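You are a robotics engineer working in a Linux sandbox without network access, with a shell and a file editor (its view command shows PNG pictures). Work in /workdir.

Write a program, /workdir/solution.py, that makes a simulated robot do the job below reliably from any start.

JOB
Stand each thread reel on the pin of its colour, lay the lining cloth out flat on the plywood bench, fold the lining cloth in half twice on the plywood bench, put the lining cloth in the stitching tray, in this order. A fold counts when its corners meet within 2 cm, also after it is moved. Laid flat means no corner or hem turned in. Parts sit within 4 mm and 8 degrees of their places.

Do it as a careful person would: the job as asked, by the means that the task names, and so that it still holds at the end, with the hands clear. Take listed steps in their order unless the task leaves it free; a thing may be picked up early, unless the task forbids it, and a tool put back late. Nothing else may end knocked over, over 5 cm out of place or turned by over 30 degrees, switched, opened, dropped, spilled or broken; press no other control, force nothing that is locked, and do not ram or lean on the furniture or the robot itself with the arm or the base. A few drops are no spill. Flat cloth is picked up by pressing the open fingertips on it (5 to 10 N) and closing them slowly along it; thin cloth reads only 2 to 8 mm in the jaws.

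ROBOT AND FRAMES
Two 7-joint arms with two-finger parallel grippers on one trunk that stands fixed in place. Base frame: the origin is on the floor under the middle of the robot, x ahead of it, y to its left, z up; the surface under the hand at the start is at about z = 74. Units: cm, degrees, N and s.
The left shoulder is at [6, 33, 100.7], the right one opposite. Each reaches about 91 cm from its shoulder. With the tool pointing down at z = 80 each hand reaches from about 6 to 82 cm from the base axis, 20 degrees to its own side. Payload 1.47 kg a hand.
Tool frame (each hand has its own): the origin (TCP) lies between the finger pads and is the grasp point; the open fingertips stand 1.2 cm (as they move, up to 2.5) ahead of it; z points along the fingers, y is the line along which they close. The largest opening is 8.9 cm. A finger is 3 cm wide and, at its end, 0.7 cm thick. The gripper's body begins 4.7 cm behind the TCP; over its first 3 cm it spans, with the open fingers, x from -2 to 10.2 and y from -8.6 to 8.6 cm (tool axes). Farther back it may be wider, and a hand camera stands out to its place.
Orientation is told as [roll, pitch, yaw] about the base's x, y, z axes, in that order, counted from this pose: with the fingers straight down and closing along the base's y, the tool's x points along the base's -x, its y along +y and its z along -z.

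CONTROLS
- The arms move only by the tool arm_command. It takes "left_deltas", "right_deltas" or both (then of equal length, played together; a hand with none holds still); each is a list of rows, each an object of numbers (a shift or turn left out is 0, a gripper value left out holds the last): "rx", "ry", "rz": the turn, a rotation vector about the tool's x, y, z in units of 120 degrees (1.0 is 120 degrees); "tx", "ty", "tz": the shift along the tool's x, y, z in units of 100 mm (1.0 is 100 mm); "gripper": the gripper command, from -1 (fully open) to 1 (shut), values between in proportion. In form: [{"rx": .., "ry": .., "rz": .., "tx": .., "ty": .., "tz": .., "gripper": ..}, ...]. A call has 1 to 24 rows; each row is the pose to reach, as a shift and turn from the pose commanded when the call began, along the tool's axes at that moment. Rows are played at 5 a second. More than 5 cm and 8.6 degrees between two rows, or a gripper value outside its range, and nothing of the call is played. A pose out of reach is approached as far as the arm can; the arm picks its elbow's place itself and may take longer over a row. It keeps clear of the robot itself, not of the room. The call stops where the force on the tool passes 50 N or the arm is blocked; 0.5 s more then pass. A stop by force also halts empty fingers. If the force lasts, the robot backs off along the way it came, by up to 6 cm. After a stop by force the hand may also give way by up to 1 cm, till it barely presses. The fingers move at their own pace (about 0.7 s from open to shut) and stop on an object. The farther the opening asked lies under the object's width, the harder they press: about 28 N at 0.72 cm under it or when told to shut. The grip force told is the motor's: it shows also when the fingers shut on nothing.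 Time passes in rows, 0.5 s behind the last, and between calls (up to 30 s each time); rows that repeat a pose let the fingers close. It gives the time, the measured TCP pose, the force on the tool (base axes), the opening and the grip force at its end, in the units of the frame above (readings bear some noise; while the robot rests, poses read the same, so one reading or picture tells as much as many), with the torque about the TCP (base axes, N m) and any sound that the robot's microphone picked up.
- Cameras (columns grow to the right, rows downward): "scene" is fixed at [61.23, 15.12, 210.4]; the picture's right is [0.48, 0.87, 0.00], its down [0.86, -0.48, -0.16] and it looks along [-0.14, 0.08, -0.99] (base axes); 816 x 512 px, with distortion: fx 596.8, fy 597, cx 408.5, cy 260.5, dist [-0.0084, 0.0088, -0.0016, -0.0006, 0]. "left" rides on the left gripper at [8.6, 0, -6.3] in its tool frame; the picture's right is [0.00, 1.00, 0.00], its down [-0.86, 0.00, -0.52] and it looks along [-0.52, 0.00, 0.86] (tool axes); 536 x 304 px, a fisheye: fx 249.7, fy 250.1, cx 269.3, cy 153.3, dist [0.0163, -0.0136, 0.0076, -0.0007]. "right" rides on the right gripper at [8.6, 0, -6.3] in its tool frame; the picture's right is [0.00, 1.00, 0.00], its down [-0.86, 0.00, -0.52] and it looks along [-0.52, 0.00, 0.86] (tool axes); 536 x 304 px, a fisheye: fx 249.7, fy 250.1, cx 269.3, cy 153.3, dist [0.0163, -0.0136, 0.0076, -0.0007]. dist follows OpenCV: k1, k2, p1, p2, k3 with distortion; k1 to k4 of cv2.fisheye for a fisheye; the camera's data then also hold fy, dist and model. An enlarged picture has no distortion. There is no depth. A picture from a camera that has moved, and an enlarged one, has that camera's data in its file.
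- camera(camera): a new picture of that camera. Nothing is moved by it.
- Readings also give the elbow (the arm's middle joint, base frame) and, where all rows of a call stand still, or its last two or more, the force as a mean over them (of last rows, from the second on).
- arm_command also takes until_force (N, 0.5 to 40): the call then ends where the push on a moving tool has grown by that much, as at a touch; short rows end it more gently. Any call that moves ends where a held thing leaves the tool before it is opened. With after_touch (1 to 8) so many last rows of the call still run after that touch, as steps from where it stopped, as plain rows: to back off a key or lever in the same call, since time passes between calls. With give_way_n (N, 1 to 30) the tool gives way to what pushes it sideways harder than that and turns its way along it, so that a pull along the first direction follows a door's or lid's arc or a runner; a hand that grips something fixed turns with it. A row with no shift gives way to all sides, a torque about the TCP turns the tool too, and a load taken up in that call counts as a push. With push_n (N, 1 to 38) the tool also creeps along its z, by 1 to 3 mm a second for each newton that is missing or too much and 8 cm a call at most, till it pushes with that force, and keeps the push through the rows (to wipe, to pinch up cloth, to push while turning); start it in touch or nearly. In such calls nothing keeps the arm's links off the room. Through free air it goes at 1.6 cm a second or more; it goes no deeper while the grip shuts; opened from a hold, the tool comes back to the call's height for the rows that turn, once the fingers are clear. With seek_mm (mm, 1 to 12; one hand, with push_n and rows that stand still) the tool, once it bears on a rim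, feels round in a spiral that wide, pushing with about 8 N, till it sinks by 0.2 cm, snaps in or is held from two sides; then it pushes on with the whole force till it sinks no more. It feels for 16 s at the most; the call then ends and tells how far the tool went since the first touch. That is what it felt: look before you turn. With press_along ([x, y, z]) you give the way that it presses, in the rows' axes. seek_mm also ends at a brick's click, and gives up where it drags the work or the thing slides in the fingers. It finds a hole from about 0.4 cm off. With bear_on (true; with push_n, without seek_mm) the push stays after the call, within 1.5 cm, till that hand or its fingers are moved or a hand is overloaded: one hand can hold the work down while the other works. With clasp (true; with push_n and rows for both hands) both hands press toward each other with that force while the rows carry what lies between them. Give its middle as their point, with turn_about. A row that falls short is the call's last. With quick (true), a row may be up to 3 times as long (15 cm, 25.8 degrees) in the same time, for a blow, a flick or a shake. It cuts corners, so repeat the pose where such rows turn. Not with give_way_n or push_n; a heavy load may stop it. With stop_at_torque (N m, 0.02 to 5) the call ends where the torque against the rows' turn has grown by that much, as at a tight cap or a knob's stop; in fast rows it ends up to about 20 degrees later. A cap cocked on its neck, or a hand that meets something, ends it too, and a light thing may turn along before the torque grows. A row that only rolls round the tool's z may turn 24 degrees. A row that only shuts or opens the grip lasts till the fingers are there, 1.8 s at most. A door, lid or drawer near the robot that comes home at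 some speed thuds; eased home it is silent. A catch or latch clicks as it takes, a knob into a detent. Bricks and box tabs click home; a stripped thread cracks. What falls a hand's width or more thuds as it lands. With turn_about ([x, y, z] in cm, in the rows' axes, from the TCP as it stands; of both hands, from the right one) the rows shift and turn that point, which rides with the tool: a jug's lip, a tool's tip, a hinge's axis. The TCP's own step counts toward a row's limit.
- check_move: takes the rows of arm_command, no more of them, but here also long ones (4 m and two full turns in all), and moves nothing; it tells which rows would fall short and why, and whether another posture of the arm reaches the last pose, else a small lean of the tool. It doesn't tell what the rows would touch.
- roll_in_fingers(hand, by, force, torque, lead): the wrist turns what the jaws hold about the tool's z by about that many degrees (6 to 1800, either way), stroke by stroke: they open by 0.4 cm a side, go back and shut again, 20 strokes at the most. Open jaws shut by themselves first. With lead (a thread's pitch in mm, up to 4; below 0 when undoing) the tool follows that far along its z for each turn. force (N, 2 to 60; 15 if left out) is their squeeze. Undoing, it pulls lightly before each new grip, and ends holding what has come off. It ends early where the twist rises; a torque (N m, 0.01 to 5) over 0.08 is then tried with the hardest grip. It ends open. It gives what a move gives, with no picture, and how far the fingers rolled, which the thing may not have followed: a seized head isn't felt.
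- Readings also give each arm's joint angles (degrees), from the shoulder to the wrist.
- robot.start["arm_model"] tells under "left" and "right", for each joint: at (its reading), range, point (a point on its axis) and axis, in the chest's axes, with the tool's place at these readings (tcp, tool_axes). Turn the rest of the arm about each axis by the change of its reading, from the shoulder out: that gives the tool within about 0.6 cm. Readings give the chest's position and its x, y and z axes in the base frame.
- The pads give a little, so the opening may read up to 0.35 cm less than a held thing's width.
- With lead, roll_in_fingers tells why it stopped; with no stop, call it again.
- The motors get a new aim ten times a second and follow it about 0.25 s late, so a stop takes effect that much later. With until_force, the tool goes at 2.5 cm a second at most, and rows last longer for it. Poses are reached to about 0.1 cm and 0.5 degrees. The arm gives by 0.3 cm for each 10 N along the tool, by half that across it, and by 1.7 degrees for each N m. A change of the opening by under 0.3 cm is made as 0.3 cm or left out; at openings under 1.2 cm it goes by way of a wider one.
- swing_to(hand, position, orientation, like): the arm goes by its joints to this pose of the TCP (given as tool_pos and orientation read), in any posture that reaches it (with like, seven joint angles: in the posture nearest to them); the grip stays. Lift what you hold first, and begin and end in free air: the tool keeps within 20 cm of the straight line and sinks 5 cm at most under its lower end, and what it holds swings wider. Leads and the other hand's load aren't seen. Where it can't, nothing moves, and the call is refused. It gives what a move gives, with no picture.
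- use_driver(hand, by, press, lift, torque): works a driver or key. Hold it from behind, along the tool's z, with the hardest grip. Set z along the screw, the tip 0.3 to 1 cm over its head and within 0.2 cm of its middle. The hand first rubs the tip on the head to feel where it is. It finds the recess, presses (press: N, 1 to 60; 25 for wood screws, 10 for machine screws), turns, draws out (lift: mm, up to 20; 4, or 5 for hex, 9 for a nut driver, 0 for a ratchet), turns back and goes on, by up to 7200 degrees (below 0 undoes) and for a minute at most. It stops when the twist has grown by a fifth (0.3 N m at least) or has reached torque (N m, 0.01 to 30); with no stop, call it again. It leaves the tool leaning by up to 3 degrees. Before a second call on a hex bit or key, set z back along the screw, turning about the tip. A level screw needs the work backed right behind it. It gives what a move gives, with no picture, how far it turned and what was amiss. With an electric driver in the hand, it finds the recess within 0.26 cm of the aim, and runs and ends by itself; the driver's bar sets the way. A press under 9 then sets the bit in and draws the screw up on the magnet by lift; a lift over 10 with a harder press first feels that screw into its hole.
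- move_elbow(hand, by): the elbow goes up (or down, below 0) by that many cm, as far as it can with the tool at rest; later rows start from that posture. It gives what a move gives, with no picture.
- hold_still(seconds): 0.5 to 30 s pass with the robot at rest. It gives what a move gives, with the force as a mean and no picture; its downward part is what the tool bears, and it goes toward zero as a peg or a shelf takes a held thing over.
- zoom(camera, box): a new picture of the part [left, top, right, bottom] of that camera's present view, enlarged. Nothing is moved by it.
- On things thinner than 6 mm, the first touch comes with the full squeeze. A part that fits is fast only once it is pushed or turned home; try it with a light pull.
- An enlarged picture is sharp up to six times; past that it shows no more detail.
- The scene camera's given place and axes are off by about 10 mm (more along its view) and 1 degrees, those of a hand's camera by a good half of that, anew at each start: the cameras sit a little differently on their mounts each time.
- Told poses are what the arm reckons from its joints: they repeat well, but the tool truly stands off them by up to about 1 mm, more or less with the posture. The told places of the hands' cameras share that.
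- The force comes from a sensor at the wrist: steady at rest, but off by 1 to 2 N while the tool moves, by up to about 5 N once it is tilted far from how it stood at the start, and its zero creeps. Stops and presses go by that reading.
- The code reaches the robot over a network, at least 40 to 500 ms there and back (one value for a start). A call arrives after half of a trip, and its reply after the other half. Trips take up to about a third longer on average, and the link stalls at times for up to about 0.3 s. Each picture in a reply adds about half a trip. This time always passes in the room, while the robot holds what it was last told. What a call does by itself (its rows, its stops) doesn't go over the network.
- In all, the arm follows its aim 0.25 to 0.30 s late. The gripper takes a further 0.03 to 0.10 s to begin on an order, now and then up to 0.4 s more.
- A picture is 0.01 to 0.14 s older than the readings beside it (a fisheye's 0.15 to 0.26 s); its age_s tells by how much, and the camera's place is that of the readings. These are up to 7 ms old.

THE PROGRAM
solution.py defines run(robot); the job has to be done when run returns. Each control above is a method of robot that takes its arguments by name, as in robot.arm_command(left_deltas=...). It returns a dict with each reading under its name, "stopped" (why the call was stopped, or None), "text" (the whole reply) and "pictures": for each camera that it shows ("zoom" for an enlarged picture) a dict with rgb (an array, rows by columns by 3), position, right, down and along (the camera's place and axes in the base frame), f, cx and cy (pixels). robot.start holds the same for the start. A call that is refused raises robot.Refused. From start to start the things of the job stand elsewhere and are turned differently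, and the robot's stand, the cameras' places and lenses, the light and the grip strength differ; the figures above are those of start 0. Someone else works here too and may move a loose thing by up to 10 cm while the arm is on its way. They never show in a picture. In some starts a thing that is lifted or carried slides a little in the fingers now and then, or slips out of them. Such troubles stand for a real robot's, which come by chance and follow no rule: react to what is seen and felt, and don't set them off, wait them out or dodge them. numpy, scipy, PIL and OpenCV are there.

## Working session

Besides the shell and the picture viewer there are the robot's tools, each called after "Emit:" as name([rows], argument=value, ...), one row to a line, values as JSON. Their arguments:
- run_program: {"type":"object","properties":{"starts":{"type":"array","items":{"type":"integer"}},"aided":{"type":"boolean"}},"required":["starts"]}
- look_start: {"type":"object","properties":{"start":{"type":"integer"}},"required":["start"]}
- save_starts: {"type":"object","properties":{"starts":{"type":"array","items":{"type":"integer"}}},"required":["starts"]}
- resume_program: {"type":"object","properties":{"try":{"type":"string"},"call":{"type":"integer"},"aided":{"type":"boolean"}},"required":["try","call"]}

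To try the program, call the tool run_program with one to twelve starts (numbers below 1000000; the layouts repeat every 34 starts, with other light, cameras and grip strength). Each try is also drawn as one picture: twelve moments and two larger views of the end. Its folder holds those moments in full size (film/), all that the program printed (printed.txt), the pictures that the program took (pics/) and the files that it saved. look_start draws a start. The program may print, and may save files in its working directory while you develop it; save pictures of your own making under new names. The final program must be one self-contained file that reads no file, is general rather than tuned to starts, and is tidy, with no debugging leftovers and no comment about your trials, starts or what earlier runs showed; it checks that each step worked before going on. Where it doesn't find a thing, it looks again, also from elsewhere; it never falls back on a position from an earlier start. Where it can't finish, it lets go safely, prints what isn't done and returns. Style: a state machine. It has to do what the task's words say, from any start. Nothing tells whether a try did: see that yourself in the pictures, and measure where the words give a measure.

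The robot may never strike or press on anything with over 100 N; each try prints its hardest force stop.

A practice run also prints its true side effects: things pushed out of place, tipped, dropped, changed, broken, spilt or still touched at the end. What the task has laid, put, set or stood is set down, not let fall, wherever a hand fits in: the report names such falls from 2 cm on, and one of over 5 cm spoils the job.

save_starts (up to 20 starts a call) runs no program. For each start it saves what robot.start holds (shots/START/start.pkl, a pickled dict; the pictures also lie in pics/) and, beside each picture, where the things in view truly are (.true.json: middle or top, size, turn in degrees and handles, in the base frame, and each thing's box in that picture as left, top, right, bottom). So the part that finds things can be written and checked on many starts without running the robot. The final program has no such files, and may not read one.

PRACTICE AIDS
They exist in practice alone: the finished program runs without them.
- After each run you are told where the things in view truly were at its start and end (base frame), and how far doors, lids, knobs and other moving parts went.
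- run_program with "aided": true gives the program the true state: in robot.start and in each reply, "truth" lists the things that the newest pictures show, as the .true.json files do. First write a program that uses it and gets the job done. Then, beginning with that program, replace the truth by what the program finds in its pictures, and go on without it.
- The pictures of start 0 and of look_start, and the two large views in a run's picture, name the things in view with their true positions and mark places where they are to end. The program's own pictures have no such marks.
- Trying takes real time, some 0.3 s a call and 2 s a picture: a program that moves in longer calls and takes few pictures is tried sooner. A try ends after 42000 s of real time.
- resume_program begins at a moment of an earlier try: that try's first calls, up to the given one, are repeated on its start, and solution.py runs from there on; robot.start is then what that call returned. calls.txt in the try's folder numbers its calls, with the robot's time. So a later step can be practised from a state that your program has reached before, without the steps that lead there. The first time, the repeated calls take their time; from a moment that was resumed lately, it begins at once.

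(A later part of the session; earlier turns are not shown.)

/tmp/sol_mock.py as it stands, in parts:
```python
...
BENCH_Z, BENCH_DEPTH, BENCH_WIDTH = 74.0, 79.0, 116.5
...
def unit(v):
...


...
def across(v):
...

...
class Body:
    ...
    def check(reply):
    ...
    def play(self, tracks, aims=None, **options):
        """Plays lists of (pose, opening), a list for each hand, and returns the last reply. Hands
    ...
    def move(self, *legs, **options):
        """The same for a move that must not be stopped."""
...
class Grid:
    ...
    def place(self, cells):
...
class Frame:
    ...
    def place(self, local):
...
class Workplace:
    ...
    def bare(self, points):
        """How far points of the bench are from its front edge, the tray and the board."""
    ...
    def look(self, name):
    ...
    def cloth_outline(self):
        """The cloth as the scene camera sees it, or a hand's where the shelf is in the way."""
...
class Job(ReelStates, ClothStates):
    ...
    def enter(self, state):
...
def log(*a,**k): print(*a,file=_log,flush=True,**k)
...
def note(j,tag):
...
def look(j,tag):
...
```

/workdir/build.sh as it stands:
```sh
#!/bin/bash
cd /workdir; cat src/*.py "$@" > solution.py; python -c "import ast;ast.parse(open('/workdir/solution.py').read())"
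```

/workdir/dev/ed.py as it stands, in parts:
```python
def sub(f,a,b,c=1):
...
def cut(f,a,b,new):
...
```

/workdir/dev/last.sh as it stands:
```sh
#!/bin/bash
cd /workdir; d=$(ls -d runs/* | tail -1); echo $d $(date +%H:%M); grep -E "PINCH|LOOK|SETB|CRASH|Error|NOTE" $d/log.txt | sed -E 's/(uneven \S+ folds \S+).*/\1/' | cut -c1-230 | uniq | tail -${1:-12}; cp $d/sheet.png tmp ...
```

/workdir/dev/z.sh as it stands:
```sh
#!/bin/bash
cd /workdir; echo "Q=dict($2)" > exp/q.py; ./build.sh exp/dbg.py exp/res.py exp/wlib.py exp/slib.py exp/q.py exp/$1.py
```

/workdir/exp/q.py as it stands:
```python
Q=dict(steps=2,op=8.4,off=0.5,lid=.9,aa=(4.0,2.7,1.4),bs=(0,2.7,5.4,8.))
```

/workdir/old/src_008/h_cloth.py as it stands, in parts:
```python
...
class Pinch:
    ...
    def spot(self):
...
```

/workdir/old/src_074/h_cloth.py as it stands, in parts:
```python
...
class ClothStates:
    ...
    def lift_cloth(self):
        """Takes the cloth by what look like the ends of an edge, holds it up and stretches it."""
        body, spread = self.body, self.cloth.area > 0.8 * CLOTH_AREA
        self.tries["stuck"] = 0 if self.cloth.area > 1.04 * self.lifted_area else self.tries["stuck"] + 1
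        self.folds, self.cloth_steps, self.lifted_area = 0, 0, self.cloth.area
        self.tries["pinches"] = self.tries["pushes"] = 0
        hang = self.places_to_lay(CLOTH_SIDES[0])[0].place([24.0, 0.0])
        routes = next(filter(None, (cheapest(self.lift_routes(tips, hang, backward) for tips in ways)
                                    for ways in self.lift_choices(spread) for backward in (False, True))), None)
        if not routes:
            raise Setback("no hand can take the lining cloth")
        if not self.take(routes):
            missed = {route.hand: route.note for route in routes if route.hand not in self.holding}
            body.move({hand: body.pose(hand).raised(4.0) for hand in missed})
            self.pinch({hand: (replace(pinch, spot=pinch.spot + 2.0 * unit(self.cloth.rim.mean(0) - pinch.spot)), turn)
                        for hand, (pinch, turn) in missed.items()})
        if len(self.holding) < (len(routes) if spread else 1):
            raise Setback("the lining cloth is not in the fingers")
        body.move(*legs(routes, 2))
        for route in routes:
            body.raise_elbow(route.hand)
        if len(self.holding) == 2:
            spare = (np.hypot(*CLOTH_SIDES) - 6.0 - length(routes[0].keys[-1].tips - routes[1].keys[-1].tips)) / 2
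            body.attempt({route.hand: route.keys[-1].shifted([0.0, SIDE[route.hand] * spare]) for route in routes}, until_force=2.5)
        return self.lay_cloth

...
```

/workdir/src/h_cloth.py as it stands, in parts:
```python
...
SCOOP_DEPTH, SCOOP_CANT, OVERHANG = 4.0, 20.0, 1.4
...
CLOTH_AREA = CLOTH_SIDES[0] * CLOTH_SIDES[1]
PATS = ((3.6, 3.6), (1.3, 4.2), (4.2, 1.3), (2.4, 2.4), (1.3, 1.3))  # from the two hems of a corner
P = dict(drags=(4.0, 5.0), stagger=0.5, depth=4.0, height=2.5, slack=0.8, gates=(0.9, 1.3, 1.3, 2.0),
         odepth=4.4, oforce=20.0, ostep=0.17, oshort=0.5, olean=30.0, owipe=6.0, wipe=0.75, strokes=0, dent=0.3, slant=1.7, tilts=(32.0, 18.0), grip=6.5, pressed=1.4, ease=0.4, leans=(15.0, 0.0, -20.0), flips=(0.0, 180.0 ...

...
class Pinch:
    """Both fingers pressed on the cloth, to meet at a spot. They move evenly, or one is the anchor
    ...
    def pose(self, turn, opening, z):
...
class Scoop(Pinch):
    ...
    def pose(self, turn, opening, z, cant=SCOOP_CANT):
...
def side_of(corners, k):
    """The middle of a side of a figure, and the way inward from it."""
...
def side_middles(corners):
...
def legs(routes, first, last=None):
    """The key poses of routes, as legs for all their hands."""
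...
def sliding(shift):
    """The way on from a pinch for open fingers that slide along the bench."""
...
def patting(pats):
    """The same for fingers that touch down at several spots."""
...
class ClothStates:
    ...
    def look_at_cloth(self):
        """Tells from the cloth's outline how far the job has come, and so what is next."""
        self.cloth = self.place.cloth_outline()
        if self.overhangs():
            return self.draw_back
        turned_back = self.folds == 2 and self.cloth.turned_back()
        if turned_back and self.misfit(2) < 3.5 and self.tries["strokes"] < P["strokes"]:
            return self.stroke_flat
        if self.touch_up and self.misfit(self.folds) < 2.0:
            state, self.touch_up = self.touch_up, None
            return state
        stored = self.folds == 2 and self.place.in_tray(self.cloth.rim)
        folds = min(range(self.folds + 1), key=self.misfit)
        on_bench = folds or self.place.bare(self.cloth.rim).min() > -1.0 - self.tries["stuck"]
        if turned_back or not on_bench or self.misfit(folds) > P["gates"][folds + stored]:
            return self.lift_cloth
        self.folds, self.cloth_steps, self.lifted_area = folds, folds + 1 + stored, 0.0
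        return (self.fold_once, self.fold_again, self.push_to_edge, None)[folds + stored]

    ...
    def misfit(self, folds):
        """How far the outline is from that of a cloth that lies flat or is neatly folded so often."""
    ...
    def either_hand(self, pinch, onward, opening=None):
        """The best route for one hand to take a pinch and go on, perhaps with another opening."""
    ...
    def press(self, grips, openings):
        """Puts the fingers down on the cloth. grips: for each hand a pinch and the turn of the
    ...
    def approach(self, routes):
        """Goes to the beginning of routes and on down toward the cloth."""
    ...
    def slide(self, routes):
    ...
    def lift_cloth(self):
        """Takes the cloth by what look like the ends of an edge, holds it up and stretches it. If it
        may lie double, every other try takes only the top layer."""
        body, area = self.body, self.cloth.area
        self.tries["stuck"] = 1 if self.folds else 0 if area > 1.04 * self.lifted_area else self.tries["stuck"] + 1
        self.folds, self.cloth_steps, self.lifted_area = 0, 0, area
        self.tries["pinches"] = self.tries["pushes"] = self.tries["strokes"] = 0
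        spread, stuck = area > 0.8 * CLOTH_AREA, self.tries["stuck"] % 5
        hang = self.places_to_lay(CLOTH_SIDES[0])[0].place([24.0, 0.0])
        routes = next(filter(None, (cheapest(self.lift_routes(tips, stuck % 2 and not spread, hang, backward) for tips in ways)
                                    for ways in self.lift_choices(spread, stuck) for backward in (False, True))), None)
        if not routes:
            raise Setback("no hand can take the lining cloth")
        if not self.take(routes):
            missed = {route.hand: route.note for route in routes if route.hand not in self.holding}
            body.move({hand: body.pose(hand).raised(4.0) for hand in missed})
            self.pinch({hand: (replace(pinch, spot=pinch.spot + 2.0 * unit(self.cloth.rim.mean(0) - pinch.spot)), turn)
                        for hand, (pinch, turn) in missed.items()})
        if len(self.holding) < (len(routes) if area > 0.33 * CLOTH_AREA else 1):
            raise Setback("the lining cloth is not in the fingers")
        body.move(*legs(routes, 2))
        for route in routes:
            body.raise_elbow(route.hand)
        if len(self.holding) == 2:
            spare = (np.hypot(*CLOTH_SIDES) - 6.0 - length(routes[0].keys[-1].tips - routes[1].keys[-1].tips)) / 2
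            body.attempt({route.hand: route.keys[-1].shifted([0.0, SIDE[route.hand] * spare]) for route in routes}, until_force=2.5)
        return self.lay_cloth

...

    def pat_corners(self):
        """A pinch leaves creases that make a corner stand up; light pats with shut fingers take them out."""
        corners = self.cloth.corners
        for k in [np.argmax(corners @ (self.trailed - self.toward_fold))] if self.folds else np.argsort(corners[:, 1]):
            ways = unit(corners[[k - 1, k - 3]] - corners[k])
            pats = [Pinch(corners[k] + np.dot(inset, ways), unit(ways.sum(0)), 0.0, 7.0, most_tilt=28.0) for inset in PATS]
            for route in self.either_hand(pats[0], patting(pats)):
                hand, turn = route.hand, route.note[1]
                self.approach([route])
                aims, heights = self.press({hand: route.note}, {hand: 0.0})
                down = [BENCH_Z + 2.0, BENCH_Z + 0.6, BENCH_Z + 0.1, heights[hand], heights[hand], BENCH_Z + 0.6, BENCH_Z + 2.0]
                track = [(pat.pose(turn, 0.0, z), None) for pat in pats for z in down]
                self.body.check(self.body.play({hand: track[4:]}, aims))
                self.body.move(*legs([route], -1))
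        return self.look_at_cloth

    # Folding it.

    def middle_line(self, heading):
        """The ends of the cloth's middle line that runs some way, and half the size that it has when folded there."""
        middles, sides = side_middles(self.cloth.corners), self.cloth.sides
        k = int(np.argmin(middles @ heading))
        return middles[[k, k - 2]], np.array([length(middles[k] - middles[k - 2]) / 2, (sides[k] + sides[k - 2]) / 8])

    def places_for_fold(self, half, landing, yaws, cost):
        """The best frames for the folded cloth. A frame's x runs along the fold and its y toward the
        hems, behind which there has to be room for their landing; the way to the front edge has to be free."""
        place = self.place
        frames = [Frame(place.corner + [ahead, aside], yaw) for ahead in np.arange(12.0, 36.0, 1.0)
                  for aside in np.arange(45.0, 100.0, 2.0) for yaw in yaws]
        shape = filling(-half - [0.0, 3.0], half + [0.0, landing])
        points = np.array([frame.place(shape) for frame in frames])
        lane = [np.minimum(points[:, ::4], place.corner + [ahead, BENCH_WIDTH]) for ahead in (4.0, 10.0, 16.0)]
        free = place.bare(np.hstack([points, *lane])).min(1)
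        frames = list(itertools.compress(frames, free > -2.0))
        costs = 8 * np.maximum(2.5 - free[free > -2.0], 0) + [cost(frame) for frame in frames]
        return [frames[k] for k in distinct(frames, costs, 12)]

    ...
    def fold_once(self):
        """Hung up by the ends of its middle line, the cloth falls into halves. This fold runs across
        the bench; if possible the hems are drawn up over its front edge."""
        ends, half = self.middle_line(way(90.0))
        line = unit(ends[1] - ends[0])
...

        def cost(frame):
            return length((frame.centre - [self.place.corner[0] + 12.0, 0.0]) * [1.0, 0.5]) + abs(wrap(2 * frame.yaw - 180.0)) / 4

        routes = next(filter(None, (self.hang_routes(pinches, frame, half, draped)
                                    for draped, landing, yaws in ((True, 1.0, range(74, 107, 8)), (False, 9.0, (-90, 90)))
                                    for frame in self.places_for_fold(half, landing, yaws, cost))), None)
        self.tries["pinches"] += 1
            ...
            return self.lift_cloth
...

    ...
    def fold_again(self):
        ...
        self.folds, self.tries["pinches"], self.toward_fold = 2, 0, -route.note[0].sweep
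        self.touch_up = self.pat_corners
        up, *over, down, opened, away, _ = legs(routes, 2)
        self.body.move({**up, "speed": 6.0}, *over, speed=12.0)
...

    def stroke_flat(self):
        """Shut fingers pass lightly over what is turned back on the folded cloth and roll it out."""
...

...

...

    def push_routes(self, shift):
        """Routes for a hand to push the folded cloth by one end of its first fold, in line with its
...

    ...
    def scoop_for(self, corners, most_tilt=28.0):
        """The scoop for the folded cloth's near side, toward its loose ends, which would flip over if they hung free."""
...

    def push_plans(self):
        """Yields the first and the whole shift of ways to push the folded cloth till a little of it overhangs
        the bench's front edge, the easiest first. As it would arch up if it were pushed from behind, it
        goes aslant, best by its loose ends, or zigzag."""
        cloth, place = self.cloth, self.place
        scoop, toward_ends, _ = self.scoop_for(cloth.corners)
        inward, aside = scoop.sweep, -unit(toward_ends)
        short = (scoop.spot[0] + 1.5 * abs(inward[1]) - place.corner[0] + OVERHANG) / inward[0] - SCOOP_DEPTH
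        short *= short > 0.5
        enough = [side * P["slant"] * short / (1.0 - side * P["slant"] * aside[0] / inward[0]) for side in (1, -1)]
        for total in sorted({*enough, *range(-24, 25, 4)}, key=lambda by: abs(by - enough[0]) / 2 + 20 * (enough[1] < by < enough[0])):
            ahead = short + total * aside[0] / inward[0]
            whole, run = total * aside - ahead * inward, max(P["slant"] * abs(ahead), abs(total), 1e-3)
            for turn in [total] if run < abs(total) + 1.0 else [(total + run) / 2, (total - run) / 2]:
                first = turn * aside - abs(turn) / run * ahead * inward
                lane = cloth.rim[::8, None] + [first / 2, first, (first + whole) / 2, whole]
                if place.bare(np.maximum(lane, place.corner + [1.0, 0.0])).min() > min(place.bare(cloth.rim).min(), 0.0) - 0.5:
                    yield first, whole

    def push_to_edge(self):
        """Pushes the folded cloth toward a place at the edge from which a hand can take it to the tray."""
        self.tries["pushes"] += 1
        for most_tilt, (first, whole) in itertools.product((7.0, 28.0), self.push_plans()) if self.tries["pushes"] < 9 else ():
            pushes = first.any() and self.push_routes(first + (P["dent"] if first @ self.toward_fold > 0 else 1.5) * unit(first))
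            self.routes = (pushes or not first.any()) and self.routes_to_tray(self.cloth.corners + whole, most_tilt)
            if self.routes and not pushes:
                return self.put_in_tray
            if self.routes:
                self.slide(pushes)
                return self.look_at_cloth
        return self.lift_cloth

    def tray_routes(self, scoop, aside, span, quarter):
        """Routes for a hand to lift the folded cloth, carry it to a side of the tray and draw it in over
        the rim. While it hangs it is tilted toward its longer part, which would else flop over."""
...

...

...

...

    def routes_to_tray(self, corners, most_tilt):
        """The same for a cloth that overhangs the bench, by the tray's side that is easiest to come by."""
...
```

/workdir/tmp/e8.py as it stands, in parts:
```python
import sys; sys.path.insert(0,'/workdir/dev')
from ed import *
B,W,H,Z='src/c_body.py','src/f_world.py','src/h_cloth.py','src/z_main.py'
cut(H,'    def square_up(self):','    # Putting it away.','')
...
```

View /workdir/tmp/a.png

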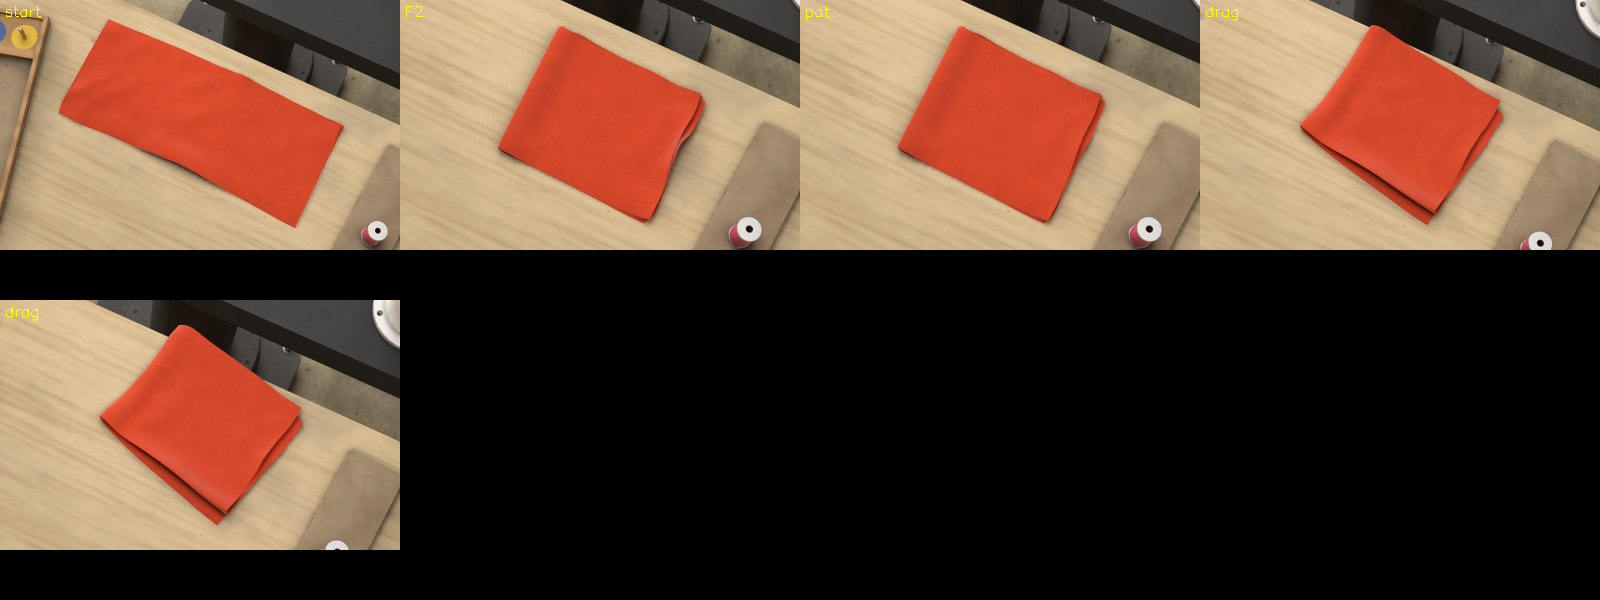

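```bash
cd /workdir && cat > exp/u2.py <<'E'
def pat_crease(j):
    C=j.cloth.corners; k=int(np.argmin(side_middles(C)@j.toward_fold)); side,inward=side_of(C,k)
    ac=across(inward); ac=-ac*np.sign(ac[0])
    pats=[Pinch(side+a*inward+b*ac,inward,0.,7.,most_tilt=28.) for b in Q['bs'] for a in Q['aa']]
    for route in j.either_hand(pats[0],patting(pats)):
        hand,turn=route.hand,route.note[1]; j.approach([route])
        aims,heights=j.press({hand:route.note},{hand:0.})
        down=[BENCH_Z+2.4,BENCH_Z+1.,BENCH_Z+.5,heights[hand],heights[hand],BENCH_Z+1.,BENCH_Z+2.4]
        track=[(pat.pose(turn,0.,z),None) for pat in pats for z in down]
        j.body.check(j.body.play({hand:track[4:]},aims)); j.body.move(*legs([route],-1))
def lid_push(j,by):
    C=j.cloth.corners; k=int(np.argmax(side_middles(C)[:,0])); side,inward=side_of(C,k); gap=.5+j.cloth.unevenness
    R=j.either_hand(Pinch(side+(Q['op']-gap)*inward-Q['off']*j.toward_fold,inward,Q['op'],4.,True,Q['lid'],16.),sliding((by+gap+.3)*inward))
    j.slide(R)
def experiment(name,j):
    P['gates']=(1.,2.,3.,3.); P.update(Q); P.update(Q.get(name,{}))
    j.cloth=j.place.cloth_outline(); j.folds=1
    nxt=look(j,'start'); j.enter(nxt); j.touch_up=None; look(j,'F2')
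    if j.cloth.area>500: j.enter(j.fold_again); j.touch_up=None; look(j,'F2')
    pat_crease(j); look(j,'pat')
    for n in range(2):
        scoop,_,_=j.scoop_for(j.cloth.corners); inward=scoop.sweep
        short=(scoop.spot[0]+1.5*abs(inward[1])-j.place.corner[0]+OVERHANG)/inward[0]-SCOOP_DEPTH
        log('NOTE short',short)
        if short<.5: break
        lid_push(j,short); nxt=look(j,'lid')
    for n in range(Q.get('steps',2)):
        if nxt is None or nxt==j.lift_cloth: break
        tag=nxt.__name__; nxt=j.enter(nxt)
        if nxt==j.look_at_cloth: nxt=look(j,tag)
E
dev/z.sh u2 "steps=2,op=8.4,off=0.5,lid=.9,aa=(4.0,2.7,1.4),bs=(0,2.7,5.4,8.)"
```

```text
(no output)
```

Emit:
resume_program(try="074_start9", call=122, aided=true)

```text
start 9: the program ran to its end; ended at 424 s after 59 calls; force stops 0; side effects: none; picture: runs/083_start9/film.png
truly, at the start (base frame, cm): stitching tray middle [55.5, -36.1, 76.7], turned 106.0 degrees; thread reel middle [40.3, 48.7, 76.8], turned 136.0 degrees; thread reel middle [60.4, 38.8, 76.8], turned 157.0 degrees; thread reel middle [43.8, 34.9, 77.7], turned -94.0 degrees; thread reel middle [50.0, 34.4, 77.7], turned -94.0 degrees; thread reel middle [37.8, 26.0, 76.8], turned 85.0 degrees; lining cloth middle [52.6, 5.1, 76.2], its own corners [[56.8, 11.5, 74.1], [63.7, 3.3, 74.8], [47.3, -6.2, 74.1], [41.2, 14.5, 74.1]], 27% lying open; plywood bench top [64.5, -4.3, 74.0], turned -90.0 degrees; stitching tray top [58.9, -35.1, 74.5], turned 106.0 degrees; reel board middle [43.8, 34.9, 74.4], turned -94.0 degrees
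truly, at the end (base frame, cm): stitching tray middle [55.5, -36.1, 76.7], turned 106.0 degrees; thread reel middle [40.3, 48.7, 76.8], turned 136.0 degrees; thread reel middle [60.4, 38.8, 76.8], turned 157.0 degrees; thread reel middle [43.8, 34.9, 77.7], turned -94.0 degrees; thread reel middle [50.0, 34.4, 77.7], turned -94.0 degrees; thread reel middle [58.0, 45.5, 76.8], turned 111.0 degrees; lining cloth middle [36.0, 13.4, 74.9], its own corners [[28.2, 23.3, 74.2], [28.2, 23.7, 74.2], [27.7, 23.1, 75.2], [28.3, 23.7, 74.5]], 22% lying open; plywood bench top [64.5, -4.3, 74.0], turned -90.0 degrees; stitching tray top [58.9, -35.1, 74.5], turned 106.0 degrees; reel board middle [43.8, 34.9, 74.4], turned -94.0 degrees
```

```bash
cd /workdir && dev/last.sh 30
```

```text
runs/083_start9 06:16
  LOOK #4 area 795 sides [18.21 42.74 18.43 43.18] uneven 0.5 folds 1
NOTE start S 43.5 28.8,23.7,74.9 28.8,24.3,74.3 28.8,-19.2,74.1 29.2,-18.8,74.2 75.1 [3.48, 3.52]
  PINCH left spot [ 37.73 -14.49] in 90 ridge False open 5.9 F 20.0 h0 lean [-7. -0.] -> w 0.53
  LOOK #18 area 411 sides [18.55 21.67 19.07 21.69] uneven 0.7 folds 2
NOTE F2 S 1.9 28.8,23.2,74.3 28.8,23.7,74.2 28.6,22.9,75.9 28.9,23.7,74.5 75.9 [3.04, 3.52]
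  LOOK #33 area 412 sides [18.52 21.66 19.09 21.83] uneven 0.7 folds 2
NOTE pat S 1.3 28.9,23.3,74.2 28.9,23.8,74.2 28.4,23.2,75.2 28.9,23.8,74.5 75.4 [3.04, 0.0]
NOTE short 4.776292692902896
  LOOK #44 area 365 sides [22.18 17.09 21.06 16.62] uneven 1.8 folds 2
NOTE lid S 1.3 28.2,23.2,74.2 28.2,23.7,74.2 27.7,23.1,75.2 28.2,23.7,74.5 77.6 [8.4, 0.0]
NOTE short 4.192822372783887
  LOOK #54 area 336 sides [22.41 16.93 20.27 16.47] uneven 4.1 folds 2
NOTE lid S 1.3 28.2,23.3,74.2 28.2,23.7,74.2 27.7,23.1,75.2 28.3,23.7,74.5 78.8 [8.4, 0.0]
```

View /workdir/tmp/a.png

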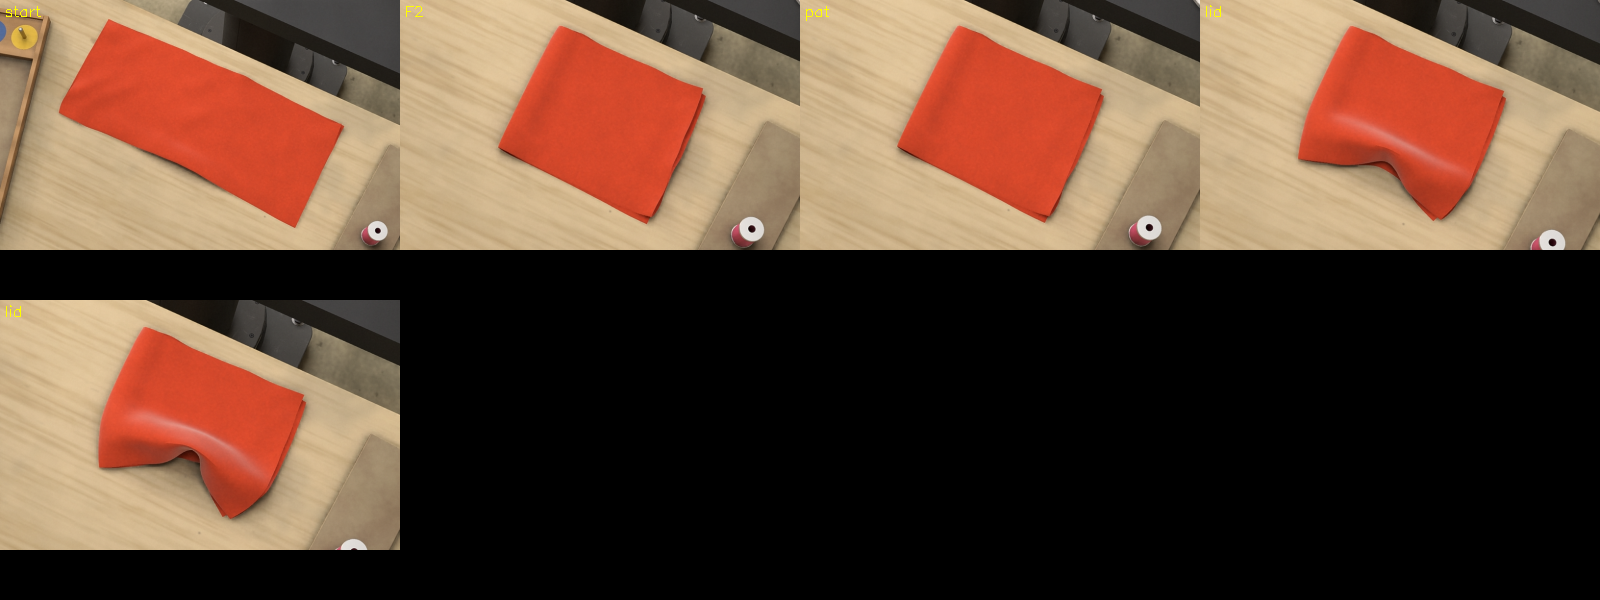

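```bash
cd /workdir && cat dev/ed.py && cat > /tmp/e.py <<'E'
import sys; sys.path.insert(0,'/workdir/dev')
from ed import *
f='src/h_cloth.py'
cut(f,'    def pat_corners(self):','    # Folding it.','''    def pat(self, spots, sweep, thickness):
        """A pinch leaves creases that make a hem stand up; light pats with shut fingers take them out."""
        pats = [Pinch(spot, sweep, 0.0, 7.0, most_tilt=28.0) for spot in spots]
        for route in self.either_hand(pats[0], patting(pats)):
            hand, turn = route.hand, route.note[1]
            self.approach([route])
            aims, heights = self.press({hand: route.note}, {hand: 0.0})
            high, low, near = BENCH_Z + thickness + np.array([2.0, 0.6, 0.1])
            track = [(pat.pose(turn, 0.0, z), None) for pat in pats for z in (high, low, near, heights[hand], heights[hand], low, high)]
            self.body.check(self.body.play({hand: track[4:]}, aims))
            self.body.move(*legs([route], -1))

    def pat_corners(self):
        corners = self.cloth.corners
        for k in np.argsort(corners[:, 1]):
            ways = unit(corners[[k - 1, k - 3]] - corners[k])
            self.pat(corners[k] + np.dot(CORNER_PATS, ways), unit(ways.sum(0)), 0.0)
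        return self.look_at_cloth

    def pat_ends(self):
        """The same for the loose ends of the folded cloth, from their middle to the corners."""
        corners = self.cloth.corners
        end, inward = side_of(corners, int(np.argmin(side_middles(corners) @ self.toward_fold)))
        self.pat(end + np.dot(END_PATS, [across(inward) * np.sign(across(inward) @ self.trailed), inward]), inward, 0.4)
        return self.look_at_cloth

''')
sub(f,'''PATS = ((3.6, 3.6), (1.3, 4.2), (4.2, 1.3), (2.4, 2.4), (1.3, 1.3))  # from the two hems of a corner
''','''CORNER_PATS = ((3.6, 3.6), (1.3, 4.2), (4.2, 1.3), (2.4, 2.4), (1.3, 1.3))  # from its two hems
END_PATS = list(itertools.product((0.0, 2.7, 5.4, 8.0), (4.0, 2.7, 1.4)))  # along the end and inward
''')
sub(f,'''        self.touch_up = self.pat_corners
        up, *over''','''        self.touch_up = self.pat_ends
        up, *over''')
cut(f,'    def stroke_flat(self):','    def push_routes(self, shift):','')
sub(f,'''        if turned_back and self.misfit(2) < 3.5 and self.tries["strokes"] < P["strokes"]:
            return self.stroke_flat
''','')
sub(f,'''self.tries["pinches"] = self.tries["pushes"] = self.tries["strokes"] = 0''','''self.tries["pinches"] = self.tries["pushes"] = 0''')
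sub(f,'''                self.tries["strokes"] = 0
''','')
cut(f,'    def push_plans(self):','    def tray_routes(','''    def push_plans(self):
        """Yields the first and the whole shift of ways to push the folded cloth till a little of it overhangs
        the bench's front edge, the easiest first. It arches up unless it is pushed nearly along its first
        fold, so it goes aslant, best by its loose ends, or zigzag."""
        cloth, place = self.cloth, self.place
        scoop, toward_ends, _ = self.scoop_for(cloth.corners)
        inward, aside = scoop.sweep, -unit(toward_ends)
        short = (scoop.spot[0] + 1.5 * abs(inward[1]) - place.corner[0] + OVERHANG) / inward[0] - SCOOP_DEPTH
        plans = {}
        for there, back in itertools.product(range(0, 31, 2), range(0, 29, 2)):
            ahead = (short if there + back or abs(short - P["over"]) > 0.5 - P["over"] else 0.0) + (there - back) * aside[0] / inward[0]
            slant = ahead / max(there + back, 0.01)
            first, whole = (there or -back) * aside - (there or back) * slant * inward, (there - back) * aside - ahead * inward
            cost = 150 * max(abs(slant) - P["slant"], 0.0) + 0.2 * (there + back) + 15 * (back > 0)
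            if abs(slant) < 0.6 and cost < plans.get(there - back, [np.inf])[0]:
                lane = cloth.rim[::8, None] + [first / 2, first, (first + whole) / 2, whole]
                if place.bare(np.maximum(lane, place.corner + [1.0, 0.0])).min() > min(place.bare(cloth.rim).min(), 0.0) - 0.5:
                    plans[there - back] = cost, first, whole
        return [plan[1:] for plan in sorted(plans.values(), key=lambda plan: plan[0])]

    def push_to_edge(self):
        """Pushes the folded cloth toward a place at the edge from which a hand can take it to the tray."""
        self.tries["pushes"] += 1
        for most_tilt, (first, whole) in itertools.product((7.0, 28.0), self.push_plans()) if self.tries["pushes"] < 9 else ():
            pushes = first.any() and self.push_routes(first + (P["dent"] if first @ self.toward_fold > 0 else 1.0) * unit(first))
            self.routes = (pushes or not first.any()) and self.routes_to_tray(self.cloth.corners + whole, most_tilt)
            if self.routes and not pushes:
                return self.put_in_tray
            if self.routes:
                self.slide(pushes)
                return self.look_at_cloth
        return self.lift_cloth

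''')
sub(f,'strokes=0, dent=0.3, slant=1.7, tilts=(32.0, 18.0)','over=-0.7, dent=0.3, slant=0.25, tilts=(32.0, 18.0, 0.0)')
sub(f,'for draped, landing, yaws in ((True, 1.0, range(74, 107, 8))','for draped, landing, yaws in ((True, -0.5, range(74, 107, 8))')
sub(f,'self.place.corner[0] + 12.0, 0.0]) * [1.0, 0.5])','self.place.corner[0] + 11.0, 0.0]) * [1.0, 0.5])')
sub(f,'for ahead in np.arange(12.0, 36.0, 1.0)','for ahead in np.arange(11.3, 36.0, 1.0)')
E
python /tmp/e.py && dev/z.sh u1 "steps=7"
```

```text
def sub(f,a,b,c=1):
    f='/workdir/'+f; s=open(f).read(); assert a in s,(f,a); open(f,'w').write(s.replace(a,b,c))
def cut(f,a,b,new):
    f='/workdir/'+f; s=open(f).read(); i=s.index(a); j=s.index(b,i) if b else len(s); open(f,'w').write(s[:i]+new+s[j:])
```

Emit:
resume_program(try="074_start9", call=122, aided=true)

```text
start 9: the program ran to its end; ended at 450 s after 62 calls; force stops 0; side effects: none; picture: runs/084_start9/film.png
truly, at the start (base frame, cm): stitching tray middle [55.5, -36.1, 76.7], turned 106.0 degrees; thread reel middle [40.3, 48.7, 76.8], turned 136.0 degrees; thread reel middle [60.4, 38.8, 76.8], turned 157.0 degrees; thread reel middle [43.8, 34.9, 77.7], turned -94.0 degrees; thread reel middle [50.0, 34.4, 77.7], turned -94.0 degrees; thread reel middle [37.8, 26.0, 76.8], turned 85.0 degrees; lining cloth middle [52.6, 5.1, 76.2], its own corners [[56.8, 11.5, 74.1], [63.7, 3.3, 74.8], [47.3, -6.2, 74.1], [41.2, 14.5, 74.1]], 27% lying open; plywood bench top [64.5, -4.3, 74.0], turned -90.0 degrees; stitching tray top [58.9, -35.1, 74.5], turned 106.0 degrees; reel board middle [43.8, 34.9, 74.4], turned -94.0 degrees
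truly, at the end (base frame, cm): stitching tray middle [55.5, -36.1, 76.7], turned 106.0 degrees; thread reel middle [40.3, 48.7, 76.8], turned 136.0 degrees; thread reel middle [60.4, 38.8, 76.8], turned 157.0 degrees; thread reel middle [43.8, 34.9, 77.7], turned -94.0 degrees; thread reel middle [50.0, 34.4, 77.7], turned -94.0 degrees; thread reel middle [58.0, 45.5, 76.8], turned 111.0 degrees; lining cloth middle [60.1, -34.2, 75.3], its own corners [[70.5, -41.7, 75.3], [63.5, -41.2, 75.6], [68.9, -44.6, 74.7], [70.9, -42.0, 74.9]], 25% lying open; plywood bench top [64.5, -4.3, 74.0], turned -90.0 degrees; stitching tray top [58.9, -35.1, 74.5], turned 106.0 degrees; reel board middle [43.8, 34.9, 74.4], turned -94.0 degrees
```

```bash
cd /workdir && dev/last.sh 30
```

```text
runs/084_start9 06:26
  LOOK #4 area 795 sides [18.21 42.74 18.43 43.18] uneven 0.5 folds 1
NOTE start S 43.5 28.8,23.7,74.9 28.8,24.3,74.3 28.8,-19.2,74.1 29.2,-18.8,74.2 75.1 [3.48, 3.52]
  PINCH left spot [ 37.73 -14.49] in 90 ridge False open 5.9 F 20.0 h0 lean [-7. -0.] -> w 0.53
  LOOK #18 area 413 sides [18.58 21.62 18.89 22.05] uneven 0.8 folds 1
NOTE fold_again S 1.8 28.8,23.0,74.3 28.7,23.5,74.2 28.6,22.7,75.8 29.2,23.9,74.6 75.8 [2.99, 3.52]
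  LOOK #31 area 414 sides [18.57 21.61 18.99 22.08] uneven 0.8 folds 2
NOTE pat_ends S 1.7 28.8,23.0,74.3 28.8,23.5,74.2 28.7,22.8,75.8 29.3,23.9,74.6 75.8 [0.0, 3.52]
  LOOK #41 area 408 sides [18.61 21.19 19.26 21.53] uneven 0.7 folds 2
NOTE push_to_edge S 1.8 23.8,4.3,74.3 23.9,4.9,74.2 23.7,4.1,75.8 24.1,5.0,74.6 75.8 [8.01, 3.52]
  PINCH right spot [27.24 -1.24] in -1 ridge True open 4.51052457977236 F 6.0 h89 lean [0. 0.] -> w 0.35
  LOOK #57 area 388 sides [18.66 20.85 18.6  20.88] uneven 2.2 folds 2
NOTE put_in_tray S 7.5 70.5,-41.7,75.3 63.5,-41.2,75.6 68.9,-44.6,74.7 70.9,-42.0,74.9 78.5 [8.01, 4.99]
```

View /workdir/tmp/a.png

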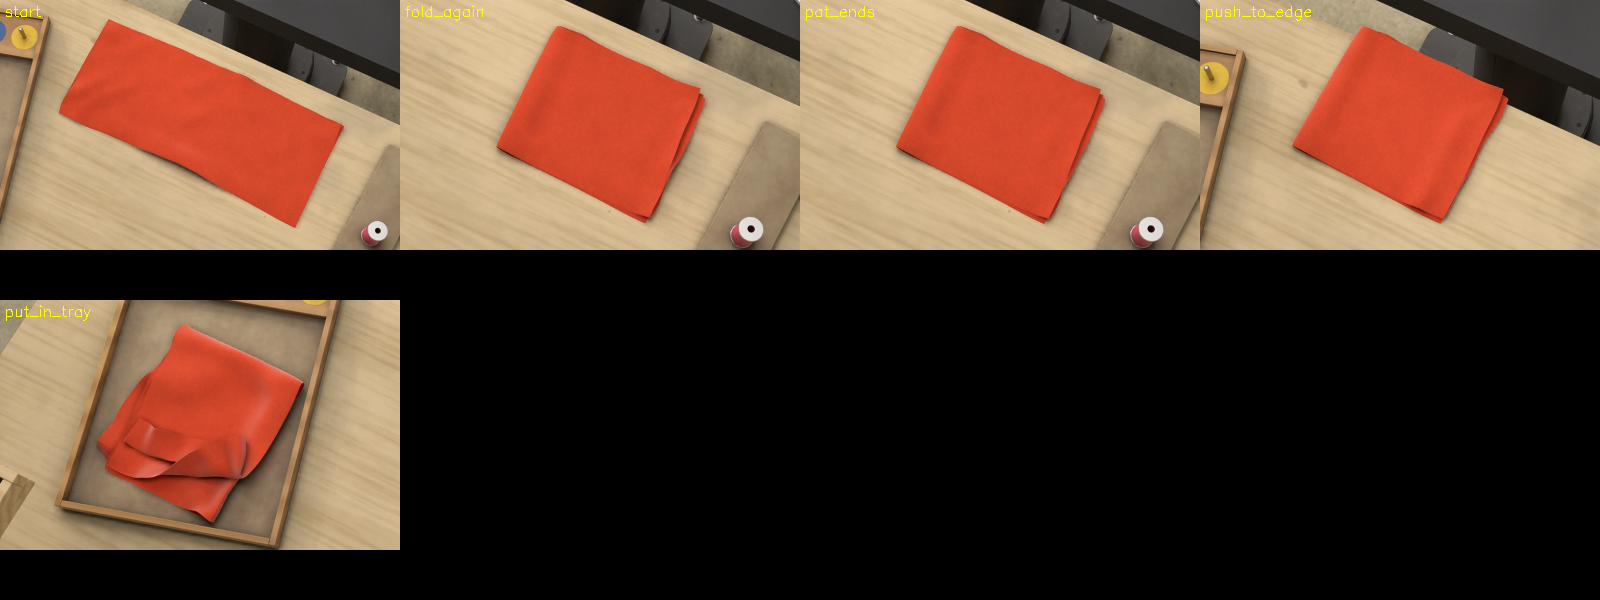

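```bash
cd /workdir && sed -n '/STATE put_in_tray/,$p' runs/084_start9/log.txt | cut -c1-220 | head -50; ls runs/084_start9/ runs/084_start9/film runs/084_start9/pics | head -70; cat dev/wr.py
```

```text
STATE put_in_tray
  #43 [406.9s real 229 cpu 6] swing  R [24.35 -1.15 91.03] h89 l[20. -1.] w3.52 F[-0.3 -0.2 -0.4] T[-0.06  0.04 -0.01] dq 127 off 0.4
  #44 [408.2s real 230 cpu 6] arm_c  R [24.3  -1.17 82.42] h89 l[20. -0.] w4.51 F[0.4 0.2 0.2] T[ 0.06 -0.03 -0.01]
      C 23.8,4.3,74.3 23.9,4.9,74.2 23.7,4.1,75.8 24.1,5.0,74.6 0.26 75.8
  #45 [411.3s real 232 cpu 6] arm_c {'until_force': 15.0} R [23.71 -1.24 77.19] h89 l[20. -0.] w4.51 F[-0.1 -0.4 -0.5] T[-0.04  0.05 -0.01]
      C 23.8,4.3,74.3 23.9,4.9,74.2 23.7,4.1,75.8 24.1,5.0,74.6 0.26 75.8
  #46 [413.0s real 236 cpu 6] arm_c  R [24.36 -1.14 75.58] h89 l[21. -0.] w4.55 F[-1.5 -0.6  4.5] T[-0.19  0.03 -0.01]
      C 23.8,4.3,74.4 23.9,4.8,74.2 23.8,4.1,75.9 24.1,5.0,74.6 0.26 75.9
  #47 [424.3s real 298 cpu 6] arm_c  R [26.59 -1.23 76.92] h89 l[ 0. -0.] w0.35 F[-0.5 -0.2  0.1] T[-0.04  0.06  0.  ]
      C 26.3,4.0,76.5 25.1,4.3,75.9 28.9,3.2,77.5 26.5,4.7,76.5 0.24 77.6
  PINCH right spot [27.24 -1.24] in -1 ridge True open 4.51052457977236 F 6.0 h89 lean [0. 0.] -> w 0.35
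  #48 [426.3s real 310 cpu 6] arm_c  R [28.1  -1.68 82.15] h89 l[ 0. 10.] w0.35 F[-0.2 -0.2 -0.6] T[-0.03  0.04  0.  ]
      C 28.5,3.5,82.7 28.1,4.3,82.3 30.6,2.6,83.4 28.8,4.3,82.7 0.22 83.4
  TRAIL hands 1 dir -74 run 23 right [ 64.68 -39.61  75.5 ] h16 l[0. 0.]
  #49 [432.1s real 342 cpu 6] arm_c  R [ 57.15 -17.25  96.34] h16 l[31.  9.] w0.35 F[-0.1 -0.2 -0.9] T[ 0.    0.04 -0.02]
      C 61.1,-14.9,98.4 57.5,-13.6,96.0 60.5,-19.5,98.3 62.4,-18.3,97.7 0.09 98.5
  #50 [434.4s real 355 cpu 6] arm_c  R [ 57.14 -17.26  94.88] h16 l[31.  9.] w0.35 F[-0.2 -0.1 -0.6] T[-0.02  0.02 -0.02]
      C 61.0,-14.8,96.9 57.5,-13.6,94.6 60.6,-19.3,97.0 62.5,-18.1,96.5 0.09 97.0
  #51 [438.4s real 379 cpu 6] arm_c  R [ 63.93 -37.24  80.85] h16 l[-0.  0.] w0.35 F[0.1 0.3 0. ] T[-0.   -0.   -0.01]
      C 69.1,-35.9,80.2 64.9,-33.2,79.9 68.9,-38.0,81.5 69.9,-36.0,80.2 0.2 81.7
  #52 [441.1s real 399 cpu 6] arm_c {'until_force': 15.0} R [ 64.77 -39.73  78.2 ] h15 l[ 0. -0.] w0.44 F[ 0.2 -0.7  5. ] T[ 0.17  0.01 -0.01]
      C 70.0,-39.0,78.0 64.6,-36.5,77.2 68.6,-42.0,78.5 70.3,-40.4,77.6 0.22 79.1
  #53 [443.4s real 412 cpu 6] arm_c  R [ 65.09 -41.13  77.46] h16 l[-0.  0.] w4.99 F[ 0.1 -0.1 -0.1] T[ 0.05 -0.02 -0.02]
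      C 70.4,-41.6,75.6 65.2,-35.5,76.3 68.7,-44.4,75.4 70.8,-42.0,75.1 0.25 78.5
  #54 [445.8s real 421 cpu 6] arm_c  R [ 65.12 -41.33  91.01] h16 l[-0.  0.] w4.99 F[-0.2 -0.1 -0.4] T[ 0.02  0.05 -0.01]
      C 70.5,-41.7,75.3 63.5,-41.2,75.6 68.9,-44.6,74.7 70.9,-42.0,74.9 0.25 78.5
STATE look_at_cloth
  #55 [448.2s real 423 cpu 6] swing  R [ 20.99 -59.   101.04] h-45 l[0. 0.] w4.99 F[-0.2 -0.5 -0.1] T[ 0.08 -0.05  0.  ] dq 63 off 2.1
  #56 camera scene
  #57 zoom scene
  LOOK #57 area 388 sides [18.66 20.85 18.6  20.88] uneven 2.2 folds 2 stuck 0 (0.25, [[70.5, -41.7, 75.3], [63.5, -41.2, 75.6], [68.9, -44.6, 74.7], [70.9, -42.0, 74.9]])
NOTE put_in_tray S 7.5 70.5,-41.7,75.3 63.5,-41.2,75.6 68.9,-44.6,74.7 70.9,-42.0,74.9 78.5 [8.01, 4.99]
  #58 zoom scene
runs/084_start9/:
calib.json
calls.txt
film
film.png
joints.jsonl
log.txt
pics
printed.txt
sheet.png
solution.py

runs/084_start9/film:
00_305s.png
01_309s.png
02_310s.png
03_328s.png
04_344s.png
05_366s.png
06_378s.png
07_400s.png
08_400s.png
09_448s.png
10_449s.png
11_450s.png

runs/084_start9/pics:
158_zoom.json
158_zoom.png
160_left.json
160_left.png
161_right.json
161_right.png
162_scene.json
162_scene.png
163_scene.json
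163_scene.png
164_zoom.json
164_zoom.png
165_scene.json
165_scene.png
166_zoom.json
166_zoom.png
167_zoom.json
167_zoom.png
180_scene.json
180_scene.png
181_zoom.json
181_zoom.png
182_zoom.json
182_zoom.png
194_scene.json
194_scene.png
195_zoom.json
195_zoom.png
196_zoom.json
196_zoom.png
205_scene.json
205_scene.png
206_zoom.json
206_zoom.png
207_zoom.json
207_zoom.png
223_scene.json
223_scene.png
224_zoom.json
224_zoom.png
225_zoom.json
225_zoom.png
"""wr.py NNN start#n ... : inner edges of outlines"""
from lib import *
from PIL import Image
ims=[]; VV={}; S=300
for a in sys.argv[1:]:
    if '#' not in a: run=a; continue
    st,n=a.split('#'); V=VV.get((run,st)) or VV.setdefault((run,st),run_views(f'{run}_start{st}'))
    n=max(k for k in V.ns if k<=int(n) and V.J[k]['control'] in('zoom','camera')); v=V[n]
    g=Grid((15,-70),(105,70),.5); P=g.points(74.2); P=P[largest_patch(cloth_share(v.tones_at(P))>.5)][:,:2]
    o=Outline(v,P.min(0)-4,P.max(0)+4)
    out=[]
    for th in(.012,.02,.03):
        for d in(1.5,2.2): out.append(((o.creases>th)&(o.depth>d)).sum()*o.grid.cell**2)
    print(a,f'{o.area:.0f}',np.round(out,1))
    im=np.dstack([np.clip(o.creases/.04*255,0,255)*(o.depth>0)]*3).astype(np.uint8); im[(np.abs(o.depth-2.2)<.08)]=(255,0,0)
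    im=cv2.resize(np.ascontiguousarray(im[::-1,::-1]),(S,S),interpolation=cv2.INTER_AREA); cv2.putText(im,a,(4,14),0,.5,(255,255,0),1); ims.append(im)
while len(ims)%6: ims.append(ims[0]*0)
Image.fromarray(np.vstack([np.hstack(ims[i:i+6]) for i in range(0,len(ims),6)])).save('/workdir/tmp/a.png')
```

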